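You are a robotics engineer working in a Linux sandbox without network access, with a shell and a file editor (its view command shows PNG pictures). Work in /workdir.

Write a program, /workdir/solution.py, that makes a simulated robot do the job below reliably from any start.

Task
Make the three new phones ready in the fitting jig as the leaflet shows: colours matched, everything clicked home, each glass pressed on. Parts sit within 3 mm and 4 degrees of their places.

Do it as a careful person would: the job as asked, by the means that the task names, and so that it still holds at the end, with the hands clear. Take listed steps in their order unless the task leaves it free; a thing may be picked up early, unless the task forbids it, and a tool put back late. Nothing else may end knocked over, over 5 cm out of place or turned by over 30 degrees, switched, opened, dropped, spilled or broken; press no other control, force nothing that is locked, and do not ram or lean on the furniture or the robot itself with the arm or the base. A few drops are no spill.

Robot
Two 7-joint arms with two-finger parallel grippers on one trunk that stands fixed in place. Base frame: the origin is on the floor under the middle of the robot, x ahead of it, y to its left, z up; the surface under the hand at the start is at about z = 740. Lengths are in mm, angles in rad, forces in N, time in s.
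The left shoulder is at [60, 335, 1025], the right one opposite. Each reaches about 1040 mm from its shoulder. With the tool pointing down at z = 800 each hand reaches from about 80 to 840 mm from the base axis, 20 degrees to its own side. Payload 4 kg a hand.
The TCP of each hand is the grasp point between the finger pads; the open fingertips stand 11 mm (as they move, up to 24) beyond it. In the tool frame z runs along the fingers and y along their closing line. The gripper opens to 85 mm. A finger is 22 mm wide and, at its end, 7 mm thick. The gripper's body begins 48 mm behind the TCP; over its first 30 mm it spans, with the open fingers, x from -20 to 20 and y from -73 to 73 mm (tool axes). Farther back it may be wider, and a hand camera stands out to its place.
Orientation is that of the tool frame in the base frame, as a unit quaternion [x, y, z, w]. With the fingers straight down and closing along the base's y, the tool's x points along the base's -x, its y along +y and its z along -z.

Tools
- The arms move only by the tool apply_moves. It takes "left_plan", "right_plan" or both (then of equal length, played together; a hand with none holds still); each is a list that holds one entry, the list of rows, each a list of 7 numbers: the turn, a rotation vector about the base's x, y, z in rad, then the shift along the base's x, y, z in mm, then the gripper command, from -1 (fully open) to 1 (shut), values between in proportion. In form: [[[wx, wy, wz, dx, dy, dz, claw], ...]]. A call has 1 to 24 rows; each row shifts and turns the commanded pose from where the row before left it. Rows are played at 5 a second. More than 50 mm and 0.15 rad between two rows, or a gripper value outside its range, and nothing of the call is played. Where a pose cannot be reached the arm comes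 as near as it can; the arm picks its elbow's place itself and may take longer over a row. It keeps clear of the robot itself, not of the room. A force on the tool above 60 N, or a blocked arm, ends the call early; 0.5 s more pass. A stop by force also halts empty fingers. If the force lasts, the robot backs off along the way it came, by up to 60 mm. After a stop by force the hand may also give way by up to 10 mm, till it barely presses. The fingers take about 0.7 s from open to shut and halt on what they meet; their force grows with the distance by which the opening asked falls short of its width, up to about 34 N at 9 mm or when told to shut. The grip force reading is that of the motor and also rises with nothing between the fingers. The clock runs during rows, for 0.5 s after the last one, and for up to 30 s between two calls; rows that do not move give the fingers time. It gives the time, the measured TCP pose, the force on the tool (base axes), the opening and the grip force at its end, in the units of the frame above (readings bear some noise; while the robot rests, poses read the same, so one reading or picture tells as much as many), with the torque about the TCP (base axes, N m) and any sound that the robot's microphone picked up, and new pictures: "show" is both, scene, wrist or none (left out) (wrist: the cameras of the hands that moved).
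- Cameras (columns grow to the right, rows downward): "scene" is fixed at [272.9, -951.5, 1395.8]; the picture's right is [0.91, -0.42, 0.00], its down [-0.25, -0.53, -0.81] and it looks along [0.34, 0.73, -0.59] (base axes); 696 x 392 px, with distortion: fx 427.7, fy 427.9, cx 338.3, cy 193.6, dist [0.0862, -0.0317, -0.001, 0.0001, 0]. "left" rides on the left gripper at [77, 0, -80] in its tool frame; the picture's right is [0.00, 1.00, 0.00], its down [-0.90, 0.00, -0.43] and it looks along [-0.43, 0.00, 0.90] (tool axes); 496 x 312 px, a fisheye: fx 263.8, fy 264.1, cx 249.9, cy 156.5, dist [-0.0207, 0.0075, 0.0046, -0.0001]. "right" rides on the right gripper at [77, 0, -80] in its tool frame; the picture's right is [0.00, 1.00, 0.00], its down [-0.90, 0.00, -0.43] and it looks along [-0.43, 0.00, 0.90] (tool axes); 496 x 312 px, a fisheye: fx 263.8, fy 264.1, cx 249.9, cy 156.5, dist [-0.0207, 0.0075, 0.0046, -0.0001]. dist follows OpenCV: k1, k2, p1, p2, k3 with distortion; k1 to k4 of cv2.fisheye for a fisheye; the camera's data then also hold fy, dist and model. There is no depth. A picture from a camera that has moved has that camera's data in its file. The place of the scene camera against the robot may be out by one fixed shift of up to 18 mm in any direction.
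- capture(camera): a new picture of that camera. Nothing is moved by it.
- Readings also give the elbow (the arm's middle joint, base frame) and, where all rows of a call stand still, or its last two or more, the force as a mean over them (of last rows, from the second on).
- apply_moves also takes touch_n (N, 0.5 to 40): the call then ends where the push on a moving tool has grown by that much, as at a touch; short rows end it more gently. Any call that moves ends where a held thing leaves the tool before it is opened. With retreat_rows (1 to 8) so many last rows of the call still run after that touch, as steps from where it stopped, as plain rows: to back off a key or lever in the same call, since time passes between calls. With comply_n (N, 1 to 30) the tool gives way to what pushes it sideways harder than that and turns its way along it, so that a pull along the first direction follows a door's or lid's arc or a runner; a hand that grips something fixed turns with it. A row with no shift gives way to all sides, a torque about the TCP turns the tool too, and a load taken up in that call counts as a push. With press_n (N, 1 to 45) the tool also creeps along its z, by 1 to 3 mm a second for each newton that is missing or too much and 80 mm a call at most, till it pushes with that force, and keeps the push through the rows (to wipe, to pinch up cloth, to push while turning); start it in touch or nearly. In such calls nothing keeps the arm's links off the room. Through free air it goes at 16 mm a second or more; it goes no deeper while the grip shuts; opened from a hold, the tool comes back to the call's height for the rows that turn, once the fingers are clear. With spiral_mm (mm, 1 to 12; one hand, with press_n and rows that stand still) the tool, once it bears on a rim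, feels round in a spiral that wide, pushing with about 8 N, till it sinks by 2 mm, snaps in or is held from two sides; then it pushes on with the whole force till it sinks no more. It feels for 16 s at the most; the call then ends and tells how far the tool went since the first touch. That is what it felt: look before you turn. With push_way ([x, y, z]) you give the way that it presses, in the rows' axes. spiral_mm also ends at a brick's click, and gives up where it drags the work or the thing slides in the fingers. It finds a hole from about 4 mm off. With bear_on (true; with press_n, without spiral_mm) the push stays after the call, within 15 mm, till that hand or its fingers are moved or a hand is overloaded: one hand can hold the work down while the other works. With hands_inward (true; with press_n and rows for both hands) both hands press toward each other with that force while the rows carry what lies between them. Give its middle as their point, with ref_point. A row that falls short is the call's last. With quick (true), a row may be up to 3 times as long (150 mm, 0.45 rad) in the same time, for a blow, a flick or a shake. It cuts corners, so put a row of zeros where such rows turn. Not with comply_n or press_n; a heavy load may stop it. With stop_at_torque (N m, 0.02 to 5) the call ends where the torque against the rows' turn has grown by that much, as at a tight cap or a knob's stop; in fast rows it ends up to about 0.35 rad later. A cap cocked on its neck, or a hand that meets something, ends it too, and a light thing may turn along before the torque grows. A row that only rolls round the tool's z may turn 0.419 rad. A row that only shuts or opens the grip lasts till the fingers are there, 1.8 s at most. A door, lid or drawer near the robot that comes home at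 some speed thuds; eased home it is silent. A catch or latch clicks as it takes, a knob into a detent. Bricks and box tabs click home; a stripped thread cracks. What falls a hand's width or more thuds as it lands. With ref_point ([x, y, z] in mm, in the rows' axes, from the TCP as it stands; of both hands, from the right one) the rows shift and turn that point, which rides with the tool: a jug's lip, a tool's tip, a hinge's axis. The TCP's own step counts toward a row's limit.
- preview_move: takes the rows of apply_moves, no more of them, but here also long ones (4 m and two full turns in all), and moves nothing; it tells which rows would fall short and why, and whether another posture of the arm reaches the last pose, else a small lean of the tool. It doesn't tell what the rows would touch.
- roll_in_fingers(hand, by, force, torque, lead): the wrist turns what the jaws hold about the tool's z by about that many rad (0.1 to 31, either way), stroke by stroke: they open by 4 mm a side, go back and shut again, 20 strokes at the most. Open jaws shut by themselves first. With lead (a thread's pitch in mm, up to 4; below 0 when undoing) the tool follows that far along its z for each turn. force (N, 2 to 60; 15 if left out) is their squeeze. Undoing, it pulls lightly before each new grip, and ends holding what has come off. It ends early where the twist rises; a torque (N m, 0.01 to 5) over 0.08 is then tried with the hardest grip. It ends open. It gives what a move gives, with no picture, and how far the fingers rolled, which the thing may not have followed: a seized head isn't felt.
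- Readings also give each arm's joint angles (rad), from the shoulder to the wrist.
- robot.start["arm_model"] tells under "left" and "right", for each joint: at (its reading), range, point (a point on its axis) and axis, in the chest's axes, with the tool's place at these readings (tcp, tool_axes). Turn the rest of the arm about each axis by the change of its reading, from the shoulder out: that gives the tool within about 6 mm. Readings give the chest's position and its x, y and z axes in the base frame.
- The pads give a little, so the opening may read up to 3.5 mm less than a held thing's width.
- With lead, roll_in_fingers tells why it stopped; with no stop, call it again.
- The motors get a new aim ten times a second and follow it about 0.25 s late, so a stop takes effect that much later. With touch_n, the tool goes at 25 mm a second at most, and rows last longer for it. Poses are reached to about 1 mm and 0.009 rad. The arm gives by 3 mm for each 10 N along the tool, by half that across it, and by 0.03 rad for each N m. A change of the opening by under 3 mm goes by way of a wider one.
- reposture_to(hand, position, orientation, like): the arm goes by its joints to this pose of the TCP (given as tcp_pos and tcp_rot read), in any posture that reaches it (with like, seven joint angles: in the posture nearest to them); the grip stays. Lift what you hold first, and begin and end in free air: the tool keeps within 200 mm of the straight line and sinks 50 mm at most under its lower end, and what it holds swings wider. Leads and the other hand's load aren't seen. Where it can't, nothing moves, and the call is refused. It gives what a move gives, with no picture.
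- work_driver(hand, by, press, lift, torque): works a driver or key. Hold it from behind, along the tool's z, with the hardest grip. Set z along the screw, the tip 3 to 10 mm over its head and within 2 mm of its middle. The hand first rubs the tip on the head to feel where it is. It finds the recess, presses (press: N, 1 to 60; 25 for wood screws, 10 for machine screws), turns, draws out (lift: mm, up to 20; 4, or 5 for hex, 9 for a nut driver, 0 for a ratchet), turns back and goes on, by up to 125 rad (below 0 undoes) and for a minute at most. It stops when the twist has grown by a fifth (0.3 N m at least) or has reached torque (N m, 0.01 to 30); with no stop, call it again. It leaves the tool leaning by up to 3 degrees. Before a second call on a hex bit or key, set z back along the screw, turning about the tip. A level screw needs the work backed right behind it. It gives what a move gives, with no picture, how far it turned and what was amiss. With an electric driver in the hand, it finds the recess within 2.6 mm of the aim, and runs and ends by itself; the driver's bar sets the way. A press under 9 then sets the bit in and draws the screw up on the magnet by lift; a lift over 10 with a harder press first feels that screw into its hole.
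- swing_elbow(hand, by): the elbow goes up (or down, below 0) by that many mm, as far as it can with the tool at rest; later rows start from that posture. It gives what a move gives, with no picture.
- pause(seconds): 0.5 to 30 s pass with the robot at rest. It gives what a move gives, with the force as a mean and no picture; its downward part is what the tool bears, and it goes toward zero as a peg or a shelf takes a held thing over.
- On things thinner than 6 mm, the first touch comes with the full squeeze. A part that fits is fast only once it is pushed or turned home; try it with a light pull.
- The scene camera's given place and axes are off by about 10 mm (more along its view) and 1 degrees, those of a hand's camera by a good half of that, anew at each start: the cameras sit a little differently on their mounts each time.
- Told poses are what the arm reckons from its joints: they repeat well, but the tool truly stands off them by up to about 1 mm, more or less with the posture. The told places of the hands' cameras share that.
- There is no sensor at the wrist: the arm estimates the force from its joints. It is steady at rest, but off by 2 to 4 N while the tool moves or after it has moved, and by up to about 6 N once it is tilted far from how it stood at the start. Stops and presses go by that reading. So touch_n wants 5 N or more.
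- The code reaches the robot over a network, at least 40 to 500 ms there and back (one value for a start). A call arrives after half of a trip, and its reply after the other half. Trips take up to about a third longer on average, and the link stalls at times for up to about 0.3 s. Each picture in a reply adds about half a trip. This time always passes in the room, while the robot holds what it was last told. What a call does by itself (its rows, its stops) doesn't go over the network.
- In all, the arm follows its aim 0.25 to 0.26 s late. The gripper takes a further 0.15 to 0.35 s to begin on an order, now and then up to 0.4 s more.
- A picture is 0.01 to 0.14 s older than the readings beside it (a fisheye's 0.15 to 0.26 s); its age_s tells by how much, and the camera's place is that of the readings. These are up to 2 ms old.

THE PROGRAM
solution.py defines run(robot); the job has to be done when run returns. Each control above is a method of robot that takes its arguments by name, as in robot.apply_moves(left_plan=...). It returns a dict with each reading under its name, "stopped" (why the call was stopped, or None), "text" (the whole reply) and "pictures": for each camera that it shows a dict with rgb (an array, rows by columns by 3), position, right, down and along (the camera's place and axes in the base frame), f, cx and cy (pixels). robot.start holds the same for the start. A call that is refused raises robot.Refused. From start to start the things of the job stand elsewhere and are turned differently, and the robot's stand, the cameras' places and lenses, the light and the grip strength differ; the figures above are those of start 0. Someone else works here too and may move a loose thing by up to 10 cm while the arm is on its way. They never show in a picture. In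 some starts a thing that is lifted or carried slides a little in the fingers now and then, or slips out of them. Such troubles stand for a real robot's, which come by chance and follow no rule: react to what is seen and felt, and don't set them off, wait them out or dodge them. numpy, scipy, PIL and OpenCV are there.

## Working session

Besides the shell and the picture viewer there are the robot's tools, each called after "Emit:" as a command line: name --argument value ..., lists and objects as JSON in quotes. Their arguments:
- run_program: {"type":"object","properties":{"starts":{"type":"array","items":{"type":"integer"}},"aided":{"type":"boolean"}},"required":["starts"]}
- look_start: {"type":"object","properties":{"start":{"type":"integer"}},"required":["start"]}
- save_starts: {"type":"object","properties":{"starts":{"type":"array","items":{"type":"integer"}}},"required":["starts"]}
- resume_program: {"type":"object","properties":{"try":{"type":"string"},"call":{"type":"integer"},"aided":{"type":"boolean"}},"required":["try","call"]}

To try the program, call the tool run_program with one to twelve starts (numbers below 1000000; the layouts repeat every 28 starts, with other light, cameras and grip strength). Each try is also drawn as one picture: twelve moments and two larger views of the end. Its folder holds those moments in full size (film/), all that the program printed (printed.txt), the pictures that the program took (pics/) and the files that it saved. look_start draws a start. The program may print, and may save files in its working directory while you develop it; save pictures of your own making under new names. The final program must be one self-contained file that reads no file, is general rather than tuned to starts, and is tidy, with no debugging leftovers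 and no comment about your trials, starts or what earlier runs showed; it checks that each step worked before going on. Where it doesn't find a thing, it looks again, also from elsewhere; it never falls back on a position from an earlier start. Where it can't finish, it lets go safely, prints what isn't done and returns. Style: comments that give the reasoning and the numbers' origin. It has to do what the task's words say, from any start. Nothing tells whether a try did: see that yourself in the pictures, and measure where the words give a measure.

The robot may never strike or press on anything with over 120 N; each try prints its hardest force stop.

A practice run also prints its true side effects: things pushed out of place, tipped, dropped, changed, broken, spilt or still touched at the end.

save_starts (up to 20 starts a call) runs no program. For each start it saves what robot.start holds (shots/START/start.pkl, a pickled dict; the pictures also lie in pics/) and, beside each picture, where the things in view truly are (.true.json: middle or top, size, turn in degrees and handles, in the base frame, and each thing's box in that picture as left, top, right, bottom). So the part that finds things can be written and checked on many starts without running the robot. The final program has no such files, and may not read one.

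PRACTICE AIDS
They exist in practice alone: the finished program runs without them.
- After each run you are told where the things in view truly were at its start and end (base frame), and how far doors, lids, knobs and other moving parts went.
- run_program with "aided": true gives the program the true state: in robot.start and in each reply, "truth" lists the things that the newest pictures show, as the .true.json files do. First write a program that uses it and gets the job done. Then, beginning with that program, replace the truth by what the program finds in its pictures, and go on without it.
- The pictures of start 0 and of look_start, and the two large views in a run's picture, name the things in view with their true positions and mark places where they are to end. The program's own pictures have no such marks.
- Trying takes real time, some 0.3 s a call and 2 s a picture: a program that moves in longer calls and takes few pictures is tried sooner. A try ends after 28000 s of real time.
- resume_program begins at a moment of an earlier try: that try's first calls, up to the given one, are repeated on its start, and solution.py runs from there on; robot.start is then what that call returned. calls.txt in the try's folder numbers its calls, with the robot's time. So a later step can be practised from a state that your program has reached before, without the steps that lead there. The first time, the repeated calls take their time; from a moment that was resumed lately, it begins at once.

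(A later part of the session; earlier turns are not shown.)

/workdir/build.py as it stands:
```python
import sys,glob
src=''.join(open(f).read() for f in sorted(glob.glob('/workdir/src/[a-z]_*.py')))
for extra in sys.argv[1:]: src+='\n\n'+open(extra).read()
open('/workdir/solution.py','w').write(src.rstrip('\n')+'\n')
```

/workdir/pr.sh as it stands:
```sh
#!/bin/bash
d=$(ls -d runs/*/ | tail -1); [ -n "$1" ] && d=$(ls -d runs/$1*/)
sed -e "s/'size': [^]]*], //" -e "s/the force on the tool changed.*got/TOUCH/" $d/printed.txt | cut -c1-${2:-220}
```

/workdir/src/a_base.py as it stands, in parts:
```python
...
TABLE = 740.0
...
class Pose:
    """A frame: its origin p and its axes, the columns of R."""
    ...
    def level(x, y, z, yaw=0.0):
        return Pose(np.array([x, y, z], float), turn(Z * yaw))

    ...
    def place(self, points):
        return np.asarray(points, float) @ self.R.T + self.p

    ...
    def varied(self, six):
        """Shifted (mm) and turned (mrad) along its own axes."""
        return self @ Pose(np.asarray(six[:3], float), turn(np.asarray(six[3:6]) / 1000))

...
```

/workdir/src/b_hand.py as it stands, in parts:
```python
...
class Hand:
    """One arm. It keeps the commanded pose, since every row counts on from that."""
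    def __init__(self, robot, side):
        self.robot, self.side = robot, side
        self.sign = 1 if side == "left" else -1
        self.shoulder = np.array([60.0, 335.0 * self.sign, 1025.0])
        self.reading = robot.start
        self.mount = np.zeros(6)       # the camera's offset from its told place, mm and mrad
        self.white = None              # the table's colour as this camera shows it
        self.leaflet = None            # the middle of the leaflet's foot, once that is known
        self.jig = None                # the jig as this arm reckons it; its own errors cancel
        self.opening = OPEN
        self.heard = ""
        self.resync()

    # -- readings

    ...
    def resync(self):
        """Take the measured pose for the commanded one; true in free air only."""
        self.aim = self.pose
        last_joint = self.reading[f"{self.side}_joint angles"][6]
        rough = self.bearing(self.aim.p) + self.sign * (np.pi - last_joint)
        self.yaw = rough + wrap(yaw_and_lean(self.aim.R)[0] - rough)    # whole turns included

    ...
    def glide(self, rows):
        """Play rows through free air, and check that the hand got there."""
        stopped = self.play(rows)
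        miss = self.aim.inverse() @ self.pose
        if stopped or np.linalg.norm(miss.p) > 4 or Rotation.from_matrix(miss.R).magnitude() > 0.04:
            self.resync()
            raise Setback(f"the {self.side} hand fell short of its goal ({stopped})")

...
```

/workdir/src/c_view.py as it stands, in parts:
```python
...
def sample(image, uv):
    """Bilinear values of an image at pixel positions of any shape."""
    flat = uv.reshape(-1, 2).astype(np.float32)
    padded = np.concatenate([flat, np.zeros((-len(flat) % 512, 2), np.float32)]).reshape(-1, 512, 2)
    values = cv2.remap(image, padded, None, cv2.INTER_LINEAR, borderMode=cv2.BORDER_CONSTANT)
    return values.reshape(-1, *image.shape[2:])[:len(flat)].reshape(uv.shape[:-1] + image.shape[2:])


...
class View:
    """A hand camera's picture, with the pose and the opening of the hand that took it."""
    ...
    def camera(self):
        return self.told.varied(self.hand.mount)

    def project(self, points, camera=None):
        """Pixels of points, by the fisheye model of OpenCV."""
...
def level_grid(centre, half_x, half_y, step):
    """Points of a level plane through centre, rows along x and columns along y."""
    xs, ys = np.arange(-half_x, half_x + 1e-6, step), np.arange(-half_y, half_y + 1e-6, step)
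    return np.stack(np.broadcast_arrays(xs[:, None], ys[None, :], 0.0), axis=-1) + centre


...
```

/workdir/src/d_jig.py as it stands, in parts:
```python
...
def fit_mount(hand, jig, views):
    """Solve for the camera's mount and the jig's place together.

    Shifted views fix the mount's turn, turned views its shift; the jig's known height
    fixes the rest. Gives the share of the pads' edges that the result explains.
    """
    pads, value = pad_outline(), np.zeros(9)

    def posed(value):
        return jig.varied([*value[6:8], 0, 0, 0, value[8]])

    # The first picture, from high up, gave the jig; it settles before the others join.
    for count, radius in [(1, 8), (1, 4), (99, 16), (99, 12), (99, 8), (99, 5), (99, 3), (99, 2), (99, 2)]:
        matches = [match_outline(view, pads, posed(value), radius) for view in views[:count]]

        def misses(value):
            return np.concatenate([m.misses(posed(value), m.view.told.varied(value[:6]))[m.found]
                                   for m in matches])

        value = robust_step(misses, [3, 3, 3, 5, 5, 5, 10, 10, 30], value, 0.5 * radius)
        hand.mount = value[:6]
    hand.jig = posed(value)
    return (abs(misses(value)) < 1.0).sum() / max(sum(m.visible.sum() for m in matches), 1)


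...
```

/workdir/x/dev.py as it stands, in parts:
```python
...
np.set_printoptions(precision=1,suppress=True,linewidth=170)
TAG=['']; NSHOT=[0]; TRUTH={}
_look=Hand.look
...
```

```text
sv 440 -20 r t 30.7 [432.9 -19.1 939.2] err [-0.1  0.9 -0.8] [4. 4. 0.] F [-2.2, -1.5, -0.1] w 85.3 g 0.1 q [ 0.4  0.6 -0.5  1.5  0.3  1.1  2.2] yaw 0.00
sv 720 -500 r t 34.6 [ 713.1 -496.4  939.9] err [-0.4  0.9 -0.1] [-0.4 -2.  -0.6] F [-0.2, 0.7, -1.4] w 85.3 g 0.0 q [-0.3  1.  -0.4  0.5  0.3  1.6  2.9] yaw -0.39
sv 720 -260 r t 37.0 [ 712.8 -258.8  939.7] err [-0.2  0.9 -0.3] [ 2.  -2.  -2.9] F [-0.7, 0.7, -1.2] w 85.3 g 0.0 q [-0.   1.  -0.4  0.7  0.3  1.5  2.9] yaw -0.04
left mount [-0.8 -5.2  1.6  0.9  4.6  2.2] jig [571.9 -65.7 752. ] 2.745570266124096 white [144. 152. 146.]
 l t 58.4 [558.8  25.4 851.4] err [ 1.8 -0.6 -0.6] [-2. -4.  4.] F [-0.4, -0.1, -0.3] w 85.3 g 0.1 q [ 0.5  0.8 -0.1  1.2  0.1  1.1 -0.6] yaw 3.14
sv 440 430 l t 65.6 [435.2 425.5 938.8] err [ 1.7 -1.8 -1.2] [-0.8  3.9  2.5] F [-0.3, -0.1, 0.2] w 85.3 g 0.1 q [-0.9  0.5 -0.9  1.8  0.4  1.1  2.6] yaw 0.39
sv 440 200 l t 67.9 [434.8 197.9 938.5] err [ 1.8 -2.1 -1.5] [ 0. -2. -4.] F [-0.9, 0.0, 0.2] w 85.3 g 0.1 q [-0.3  0.5 -1.   1.8  0.5  1.1  2.3] yaw 0.00
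sv 720 430 l t 70.9 [714.9 425.9 939.3] err [ 1.6 -2.1 -0.7] [1.7 2.3 1.8] F [-0.2, 0.2, -0.3] w 85.3 g 0.0 q [-0.3  1.1 -0.7  0.6  0.6  1.6  2.8] yaw 0.29
sv 720 200 l t 73.4 [714.3 197.6 938.8] err [ 1.3 -2.4 -1.2] [-2.  0.  2.] F [0.2, -0.6, -0.3] w 85.3 g 0.1 q [ 0.   1.1 -0.8  0.6  0.7  1.6  2.7] yaw 0.00
sv 740 0 l t 75.7 [741.9  -6.  963. ] err [ 1.2 -2.3 -1. ] [-0.4  2.  -2.1] F [0.2, -0.7, 0.5] w 85.3 g 0.1 q [ 0.3  1.1 -0.7  0.5  0.7  1.4  2.5] yaw 0.00
SETBACK the left hand fell short of its goal (None)
compact case l t 97.1 [475.8 233.4 793.1] err [0. 0. 0.] [0. 0. 0.] F [1.8, -0.5, 1.9] w 85.3 g 0.1 q [-0.3  0.8 -0.8  1.9  0.8  0.8  2.3] yaw -0.17
end 146.6
right hand would fall short: row 1, 2 (row 1: joint 7 at its end (1 is at the shoulder); short by 413.0 mm and 0.0 rad; another posture of the arm reaches the last pose) dict_keys(['stopped', 'text', 'right hand would fall short', 'truth', 'pictures'])

start 46: the program ran to its end; ended at 149 s after 109 calls; force stops 0; side effects: none; picture: runs/013_start46/film.png
truly, at the start (base frame, mm): compact case middle [611.0, 189.0, 743.0], turned -89.0 degrees; screen glass middle [745.0, -214.0, 758.0], turned -13.0 degrees; compact case middle [522.0, 393.0, 743.0], turned -97.0 degrees; screen glass middle [765.0, -335.0, 757.0], turned -90.0 degrees; compact case middle [588.0, 286.0, 743.0], turned -82.0 degrees; screen glass middle [830.0, -487.0, 749.0], turned -47.0 degrees; compact phone middle [758.0, 374.0, 755.0], turned -87.0 degrees; front bumper middle [568.0, -233.0, 754.0], turned -103.0 degrees; strap button middle [556.0, 174.0, 749.0], turned -138.0 degrees; compact phone middle [762.0, 286.0, 755.0], turned -87.0 degrees; front bumper middle [549.0, -321.0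, 754.0], turned -103.0 degrees; strap button middle [769.0, 118.0, 747.0], turned -126.0 degrees; compact phone middle [766.0, 199.0, 755.0], turned -87.0 degrees; front bumper middle [529.0, -409.0, 754.0], turned -103.0 degrees; strap button middle [650.0, 251.0, 747.0], turned 88.0 degrees; strap holder middle [745.0, -35.0, 745.0], turned -90.0 degrees
truly, at the end (base frame, mm): compact case middle [611.0, 189.0, 743.0], turned -89.0 degrees; screen glass middle [745.0, -214.0, 758.0], turned -13.0 degrees; screen glass middle [765.0, -335.0, 757.0], turned -90.0 degrees; compact case middle [588.0, 286.0, 743.0], turned -82.0 degrees; screen glass middle [830.0, -487.0, 749.0], turned -47.0 degrees; compact phone middle [758.0, 374.0, 755.0], turned -87.0 degrees; front bumper middle [568.0, -233.0, 754.0], turned -103.0 degrees; strap button middle [556.0, 174.0, 749.0], turned -138.0 degrees; compact phone middle [762.0, 286.0, 755.0], turned -87.0 degrees; front bumper middle [549.0, -321.0, 754.0], turned -103.0 degrees; strap button middle [769.0, 118.0, 747.0], turned -126.0 degrees; compact phone middle [766.0, 199.0, 755.0], turned -87.0 degrees; front bumper middle [529.0, -409.0, 754.0], turned -103.0 degrees; strap button middle [650.0, 251.0, 747.0], turned 88.0 degrees; glass stand middle [765.0, -335.0, 744.0], turned -90.0 degrees; strap holder middle [745.0, -35.0, 745.0], turned -90.0 degrees
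right mount [-3.1  0.3  8.4  4.7  9.2 -1. ] jig [622.5 -15.6 752. ] -1.0544387440176444 white [144. 141. 124.]
 r t 18.1 [602.2  10.2 852. ] err [0.2 0.2 0. ] [ 0. -4.  0.] F [2.0, 0.8, 1.5] w 85.1 g 0.0 q [ 0.7  1.   0.3  1.  -0.2  1.2 -0.4] yaw -3.14
sv 440 -470 r t 25.3 [ 435.4 -466.9  940.1] err [ 1.6 -0.2  0.1] [-1.  -3.9  1.5] F [0.7, 0.4, 1.9] w 85.1 g 0.1 q [-0.6  0.4 -0.3  1.8  0.1  1.   2.9] yaw -0.49
sv 440 -240 r t 27.6 [ 434.8 -239.8  939.3] err [ 1.8  0.2 -0.7] [4. 2. 4.] F [0.3, -0.8, 1.1] w 85.1 g 0.0 q [-0.1  0.4 -0.5  1.8  0.2  1.   2.7] yaw 0.00
sv 440 -20 r t 29.9 [434.8 -20.1 939.6] err [ 1.8 -0.1 -0.4] [2. 0. 4.] F [2.3, -0.6, 2.4] w 85.1 g 0.1 q [ 0.4  0.6 -0.5  1.5  0.3  1.1  2.2] yaw 0.00
sv 720 -500 r t 33.8 [ 716.1 -498.2  940.6] err [ 2.6 -0.9  0.6] [-2.   0.4  3.7] F [2.4, 0.5, 3.0] w 85.1 g 0.0 q [-0.3  1.1 -0.3  0.5  0.3  1.6  2.9] yaw -0.39
sv 720 -260 r t 36.3 [ 715.  -259.9  939.5] err [ 2.  -0.2 -0.5] [-2.   2.   1.1] F [1.7, -2.5, 0.3] w 85.1 g 0.0 q [-0.   1.  -0.4  0.6  0.3  1.5  2.9] yaw -0.04
left mount [ -3.1   2.4 -17.9   3.5  10.7 -10. ] jig [622.1 -15.2 752. ] 5.680226082598398 white [149. 144. 129.]
 l t 57.6 [603.7  68.5 851.1] err [ 1.7 -0.5 -0.9] [-0. -2.  6.] F [0.6, 0.5, -1.3] w 85.1 g 0.0 q [ 0.3  0.9 -0.4  1.1  0.3  1.1 -0.6] yaw 3.14
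sv 440 430 l t 64.8 [433.8 426.9 938.7] err [ 0.3 -0.4 -1.3] [-2.  -0.4  4.5] F [-0.2, -0.1, -0.2] w 85.1 g 0.0 q [-1.1  0.7 -1.3  1.8  0.7  1.2  2.3] yaw 0.39
sv 440 200 l t 67.2 [433.4 199.3 938.5] err [ 0.4 -0.7 -1.5] [0. 0. 4.] F [0.6, 0.9, -0.7] w 85.1 g 0.0 q [-0.5  0.7 -1.3  1.8  0.7  1.2  2.1] yaw 0.00
sv 720 430 l t 70.2 [713.5 426.9 938. ] err [ 0.2 -1.1 -2. ] [3.7 2.6 6.1] F [-0.8, 0.6, -2.5] w 85.1 g 0.0 q [-0.4  1.1 -1.   0.6  0.9  1.7  2.7] yaw 0.29
sv 720 200 l t 72.8 [713.  198.6 938.5] err [ 0.  -1.4 -1.5] [0. 2. 2.] F [0.0, 0.8, 1.4] w 85.1 g 0.0 q [-0.   1.1 -1.   0.6  0.9  1.7  2.7] yaw 0.00
sv 740 0 l t 75.0 [740.9  -4.4 962.3] err [ 0.2 -0.7 -1.7] [-0.1  2.1 -0.1] F [-1.5, 1.0, 0.3] w 85.1 g 0.0 q [ 0.3  1.1 -1.   0.5  0.9  1.4  2.4] yaw 0.00
end 149.2
right hand would fall short: row 1, 2 (row 1: joint 4 at its end (1 is at the shoulder); short by 465.0 mm and 0.0 rad; another posture of the arm reaches the last pose) dict_keys(['stopped', 'text', 'right hand would fall short', 'truth', 'pictures'])

start 47: the program ran to its end; ended at 136 s after 109 calls; force stops 0; side effects: none; picture: runs/013_start47/film.png
truly, at the start (base frame, mm): compact case middle [529.0, 142.0, 743.0], turned -88.0 degrees; screen glass middle [756.0, -304.0, 757.0], turned 75.0 degrees; compact case middle [484.0, 354.0, 743.0], turned -112.0 degrees; screen glass middle [746.0, -389.0, 757.0], turned -90.0 degrees; compact case middle [599.0, 238.0, 743.0], turned -91.0 degrees; screen glass middle [810.0, -529.0, 754.0], turned -46.0 degrees; compact phone middle [761.0, 354.0, 755.0], turned -88.0 degrees; front bumper middle [526.0, -308.0, 754.0], turned -96.0 degrees; strap button middle [639.0, 238.0, 749.0], turned 72.0 degrees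; compact phone middle [765.0, 266.0, 755.0], turned -88.0 degrees; front bumper middle [518.0, -397.0, 754.0], turned -96.0 degrees; strap button middle [801.0, -220.0, 750.0], turned -82.0 degrees; compact phone middle [768.0, 178.0, 755.0], turned -88.0 degrees; front bumper middle [509.0, -487.0, 754.0], turned -96.0 degrees; strap button middle [469.0, 131.0, 752.0], turned -62.0 degrees; hand strap middle [648.0, 238.0, 746.0]
truly, at the end (base frame, mm): compact case middle [529.0, 142.0, 743.0], turned -88.0 degrees; screen glass middle [756.0, -304.0, 757.0], turned 75.0 degrees; compact case middle [484.0, 354.0, 743.0], turned -112.0 degrees; screen glass middle [746.0, -389.0, 757.0], turned -90.0 degrees; compact case middle [599.0, 238.0, 743.0], turned -91.0 degrees; screen glass middle [810.0, -529.0, 754.0], turned -46.0 degrees; compact phone middle [761.0, 354.0, 755.0], turned -88.0 degrees; front bumper middle [526.0, -308.0, 754.0], turned -96.0 degrees; strap button middle [639.0, 238.0, 749.0], turned 72.0 degrees; compact phone middle [765.0, 266.0, 755.0], turned -88.0 degrees; front bumper middle [518.0, -397.0, 754.0], turned -96.0 degrees; strap button middle [801.0, -220.0, 750.0], turned -82.0 degrees; compact phone middle [768.0, 178.0, 755.0], turned -88.0 degrees; front bumper middle [509.0, -487.0, 754.0], turned -96.0 degrees; strap button middle [469.0, 131.0, 752.0], turned -62.0 degrees; hand strap middle [851.0, -216.0, 746.0]
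right mount [-2.   1.3  2.4 -3.9 -6.7 -0.7] jig [623. -65. 752.] -4.700867004349216 white [163. 156. 143.]
 r t 16.7 [600.2 -33.4 852.2] err [0.2 0.6 0.2] [ 0. -2. -2.] F [3.0, -1.0, 0.6] w 85.1 g 0.0 q [ 0.6  0.9  0.3  1.1 -0.2  1.2 -0.4] yaw -3.14
sv 440 -470 r t 23.6 [ 432.9 -467.3  940.1] err [-0.9 -0.6  0.1] [2.4 1.5 1.5] F [1.6, 1.9, 0.6] w 85.1 g 0.1 q [-0.6  0.3 -0.3  1.8  0.1  1.   2.9] yaw -0.49
sv 440 -240 r t 25.7 [ 432.4 -240.   939. ] err [-0.6  0.  -1. ] [ 6. -2.  2.] F [1.5, 0.4, 0.6] w 85.1 g 0.1 q [-0.2  0.3 -0.5  1.9  0.2  1.   2.7] yaw 0.00
sv 440 -20 r t 27.8 [432.4 -19.8 939.6] err [-0.6  0.2 -0.4] [ 4. -2.  2.] F [0.9, -1.5, 0.2] w 85.1 g 0.0 q [ 0.4  0.6 -0.5  1.5  0.3  1.1  2.2] yaw 0.00
sv 720 -500 r t 31.3 [ 713.7 -497.7  939.2] err [ 0.2 -0.4 -0.8] [-3.5  2.7 -2.5] F [1.0, 1.3, -0.1] w 85.1 g 0.1 q [-0.3  1.1 -0.3  0.5  0.3  1.6  2.9] yaw -0.39
sv 720 -260 r t 33.6 [ 712.7 -260.   938.9] err [-0.3 -0.3 -1.1] [ 4.  -0.1 -0.9] F [1.0, -0.2, 1.3] w 85.1 g 0.0 q [-0.   1.  -0.4  0.7  0.3  1.5  2.9] yaw -0.04
left mount [ -0.6   0.8  -0.9 -12.8  -8.7  -8.6] jig [622.7 -64.8 752. ] 6.73927125298999 white [214. 203. 182.]
 l t 54.0 [595.6  25.1 852.2] err [ 0.6 -0.9  0.2] [ 0.  0. -0.] F [-0.5, 0.7, 0.3] w 85.1 g 0.0 q [ 0.3  0.9 -0.4  1.1  0.3  1.2 -0.7] yaw 3.14
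sv 440 430 l t 60.9 [435.1 425.3 939.8] err [ 1.6 -2.  -0.2] [-1.6 -2.4  0.6] F [-0.9, 0.2, -0.3] w 85.1 g 0.0 q [-1.1  0.7 -1.4  1.8  0.7  1.2  2.2] yaw 0.39
sv 440 200 l t 63.0 [434.7 197.5 939.4] err [ 1.7 -2.5 -0.6] [ 0. -2. -4.] F [-2.3, -0.4, 0.9] w 85.1 g 0.0 q [-0.5  0.7 -1.3  1.8  0.7  1.2  2.1] yaw 0.00
sv 720 430 l t 65.7 [714.8 425.6 939.1] err [ 1.5 -2.4 -0.9] [ 0.   0.  -0.2] F [0.0, 0.0, 0.2] w 85.1 g 0.0 q [-0.4  1.1 -1.1  0.6  0.9  1.7  2.7] yaw 0.29
sv 720 200 l t 68.0 [714.6 197.7 939.1] err [ 1.6 -2.3 -0.9] [0. 2. 0.] F [-0.8, 0.5, 0.2] w 85.1 g 0.0 q [-0.   1.1 -1.   0.6  0.9  1.7  2.7] yaw 0.00
sv 740 0 l t 70.0 [741.9  -6.2 963.4] err [ 1.2 -2.5 -0.6] [ 1.3  3.9 -4.5] F [-1.4, -0.4, -0.5] w 85.1 g 0.2 q [ 0.3  1.1 -1.1  0.5  1.   1.4  2.4] yaw 0.00
end 135.9
right hand would fall short: row 1, 2 (row 1: joint 4 at its end (1 is at the shoulder); short by 470.0 mm and 0.0 rad; no clear posture reaches the last pose from here; it does with the tool turned by [0.209, -0.471, -0.105] rad about the base axes) dict_keys(['stopped', 'text', 'right hand would fall short', 'truth', 'pictures'])
```

```bash
cd /workdir; for d in runs/01[3-9]* runs/02*; do echo $d $(ls $d/p*.pkl | wc -l); grep -E "mount|SETBACK|>>|no pose|Error" $d/printed.txt | cut -c1-200; done
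```

```text
runs/013_start29 50
right mount [-0.5 -0.9  0.   9.7 -0.8  5.3] jig [622.5 -65.1 752. ] -0.785086370710385 white [135. 135. 125.]
left mount [ -3.5  -3.6  -1.5 -10.5  10.6  -2.1] jig [622.7 -65.5 752. ] 2.6012819667374067 white [137. 135. 123.]
runs/013_start31 50
right mount [-0.3  7.   5.5  6.9  5.   0.9] jig [572.2  85.4 752. ] -2.092816175366856 white [145. 145. 134.]
left mount [-0.5 -3.  -6.6  0.7  3.2  1.3] jig [571.7  85.4 752. ] 0.7939704923719154 white [147. 154. 145.]
SETBACK the left hand fell short of its goal (None)
runs/013_start32 50
right mount [ 4.5 -2.1 -3.3  5.5 -7.8  2.1] jig [621.3 -14.7 752. ] 2.5013039782840174 white [161. 150. 128.]
left mount [ 8.   4.9  1.  -9.4  6.5  1.5] jig [621.4 -14.8 752. ] 1.6635086527666312 white [166. 152. 129.]
runs/013_start34 50
right mount [-0.8  4.3  4.2 -3.7  4.7 -1.9] jig [571.4 -14.3 752. ] 2.08256458126408 white [158. 146. 134.]
left mount [-6.7  0.6 10.4  3.   0.4 -8.4] jig [571.9 -15.1 752. ] 4.372660860611316 white [140. 137. 126.]
runs/013_start36 50
right mount [ 4.7 -2.1 -6.8 -6.2  6.3  3.4] jig [571.8 -15.4 752. ] -0.8904100853038763 white [144. 136. 122.]
left mount [ 4.7  0.1  0.3 -0.1 -9.4  6.8] jig [572.5 -15.3 752. ] -2.89654399346739 white [129. 117. 102.]
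runs/013_start38 50
right mount [ 1.4 -4.5 -5.4 -8.3  8.2 -1. ] jig [ 622.2 -114.7  752. ] 1.842067912214081 white [115. 114. 105.]
left mount [ 2.8  4.8  8.5 -8.1 -4.5  1.9] jig [ 622.2 -114.8  752. ] 2.336287356440246 white [147. 141. 128.]
runs/013_start43 50
right mount [ 0.9  2.7  4.2 -5.2  5.1  3.7] jig [572.  -65.7 752. ] -3.285140972207234 white [129. 122. 110.]
left mount [ -5.4  -1.4   0.1 -12.2  -0.9  -8.2] jig [572.9 -65.6 752. ] 4.176558400172574 white [130. 119. 105.]
SETBACK the right hand fell short of its goal (None)
runs/013_start45 50
right mount [ 1.5  1.9 -6.3  5.8  0.2 -4.4] jig [571.6 -66.1 752. ] 1.441030199798005 white [138. 138. 127.]
left mount [-0.8 -5.2  1.6  0.9  4.6  2.2] jig [571.9 -65.7 752. ] 2.745570266124096 white [144. 152. 146.]
SETBACK the left hand fell short of its goal (None)
runs/013_start46 50
right mount [-3.1  0.3  8.4  4.7  9.2 -1. ] jig [622.5 -15.6 752. ] -1.0544387440176444 white [144. 141. 124.]
left mount [ -3.1   2.4 -17.9   3.5  10.7 -10. ] jig [622.1 -15.2 752. ] 5.680226082598398 white [149. 144. 129.]
runs/013_start47 50
right mount [-2.   1.3  2.4 -3.9 -6.7 -0.7] jig [623. -65. 752.] -4.700867004349216 white [163. 156. 143.]
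left mount [ -0.6   0.8  -0.9 -12.8  -8.7  -8.6] jig [622.7 -64.8 752. ] 6.73927125298999 white [214. 203. 182.]
runs/02* 0ls: cannot access 'runs/02*/p*.pkl': No such file or directory
grep: runs/02*/printed.txt: No such file or directory
```

```bash
cd /workdir
python3 - <<'E'
s=open('/workdir/x/dev.py').read()
s=s.replace("TAG=['']","""import builtins as _b
_LOG=open('log.txt','w',buffering=1)
def print(*a,**k): _b.print(*a,file=_LOG,**k)
TAG=['']""")
open('/workdir/x/dev.py','w').write(s)
s=open('/workdir/src/b_hand.py').read()
s=s.replace('''        if stopped or np.linalg.norm(miss.p) > 4 or Rotation.from_matrix(miss.R).magnitude() > 0.04:
            self.resync()
''','''        self.resync()
        if stopped or np.linalg.norm(miss.p) > 5 or Rotation.from_matrix(miss.R).magnitude() > 0.04:
''')
open('/workdir/src/b_hand.py','w').write(s)
s=open('/workdir/src/d_jig.py').read()
s=s.replace('[3, 3, 3, 5, 5, 5, 10, 10, 30]','[4, 4, 8, 8, 8, 8, 10, 10, 30]')
open('/workdir/src/d_jig.py','w').write(s)
E
sed -i 's#\$d/printed.txt#$d/log.txt#' pr.sh
cat > x/load.py <<'E'
import glob,pickle,os,sys,time
exec(''.join(open(f).read() for f in sorted(glob.glob('/workdir/src/[a-z]_*.py'))))
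np.set_printoptions(precision=1,suppress=True,linewidth=170)
class _R: pass
def load(d,only=None):
    D=[pickle.load(open(f,'rb')) for f in sorted(glob.glob(d+'/p[0-9]*.pkl'))]
    H={};V=[]
    for n,x in enumerate(D):
        s=x['side']
        if s not in H:
            r=_R(); r.start=x['reading']; h=H[s]=Hand(r,s)
            last=[y for y in D if y['side']==s][-1]
            h.mount,h.white=last['mount'],last['white']; h.jig=last['jig'] and Pose(*last['jig'])
            if h.jig: h.leaflet=Pose.level(h.jig.p[0]+195,h.jig.p[1],TABLE)
        H[s].reading=x['reading']; v=View(x['pic'],H[s]); v.tag=x['tag']; v.truth=x['truth'] or []; v.by=x['by']; v.n=n; v.time=x['reading']['time']; V.append(v)
    return H,V
RUNS=sorted(glob.glob('/workdir/runs/01[23]_start*'))
def bgr(v,gain=1.0): return np.clip(v.picture['rgb'][:,:,::-1]*(gain*140/v.hand.white[::-1]),0,255).astype(np.uint8).copy()
def tile(ims,cols,out='/workdir/v/m.png'):
    h=max(i.shape[0] for i in ims); w=max(i.shape[1] for i in ims); rows=(len(ims)+cols-1)//cols
    M=np.zeros((rows*h,cols*w,3),np.uint8)
    for k,i in enumerate(ims):
        if i.ndim==2: i=cv2.cvtColor(i.astype(np.uint8),cv2.COLOR_GRAY2BGR)
        M[k//cols*h:k//cols*h+i.shape[0],k%cols*w:k%cols*w+i.shape[1]]=i
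    cv2.imwrite(out,M)
def crop(v,p,half=40,scale=3,pts=(),gain=1.0,text=None):
    c=v.project(np.array(p,float)); im=bgr(v,gain)
    M=np.array([[-scale,0,scale*(half+c[0])],[0,-scale,scale*(half+c[1])]],float)
    n=int(2*half*scale); o=cv2.warpAffine(im,M,(n,n),flags=cv2.INTER_CUBIC)
    for P,col in pts:
        uv=P if P.shape[-1]==2 else v.project(P)
        for u in uv@M[:,:2].T+M[:,2]: cv2.circle(o,(int(u[0]*8),int(u[1]*8)),6,col,-1,cv2.LINE_AA,3)
    if text: cv2.putText(o,text,(2,12),0,0.42,(0,255,255),1)
    return o
def mosaic(V,step=1.5,z=745):
    G=level_grid([590,-60,z],310,640,step); best=np.full(G.shape[:2],1e9); out=np.zeros(G.shape,np.uint8)
    for v in V:
        uv=v.project(G); d=np.linalg.norm(G-v.camera.p,axis=-1); d[sample(v.clear,uv)<0.99]=1e9
        m=d<best; out[m]=sample(bgr(v),uv)[m]; best=np.minimum(best,d)
    return out[::-1,::-1].copy()
E
cat > t1.py <<'E'
exec(open('x/load.py').read())
tile([mosaic([v for v in load(d)[1] if v.tag=='survey'],1.9) for d in (RUNS[2],RUNS[4],RUNS[8],RUNS[9])],2)
E
python3 t1.py
```

```text
(no output)
```

View /workdir/v/m.png

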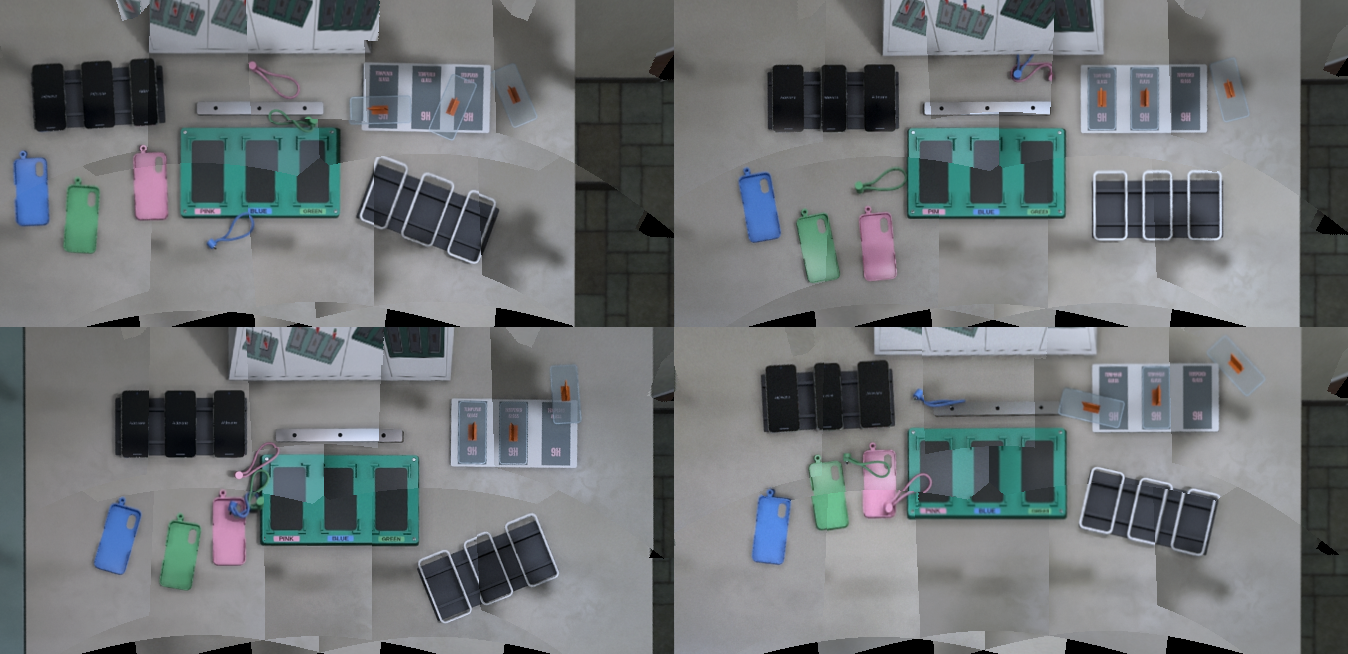

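```bash
cd /workdir; cat > t2.py <<'E'
exec(open('x/load.py').read())
def tp(v):
    n,c,k=v.tag
    t=min([t for t in v.truth if t['name']==n],key=lambda t:np.linalg.norm(np.array(t['centre'])-c))
    return t
ims=[]
for d in (RUNS[4],RUNS[7]):
  H,V=load(d); done=set()
  for v in V:
    if isinstance(v.tag,tuple) and v.tag[0]!='button' and v.tag[2]==1 and v.tag[0] not in done:
        t=tp(v); done.add(v.tag[0]); z=t['foot_top_z'][0 if 'glass' in t['name'] else 1]
        P=Pose.level(*t['centre'][:2],z,np.radians(t['yaw']+90))
        if 'case' in t['name']: P=P.varied([-7.5,0,0,0,0,0])
        G=P.place(level_grid([0,0,0],82,40,0.4)); o=sample(bgr(v,1.5 if 'phone' in t['name'] else 1),v.project(G))[::-1,::-1].copy()
        for k in range(-80,81,10): cv2.line(o,(0,int((82-k)/.4)),(5,int((82-k)/.4)),(0,255,255))
        for k in range(-40,41,10): cv2.line(o,(int((40-k)/.4),0),(int((40-k)/.4),5),(0,255,255))
        ims.append(o)
tile(ims,8)
E
python3 t2.py
```

```text
(no output)
```

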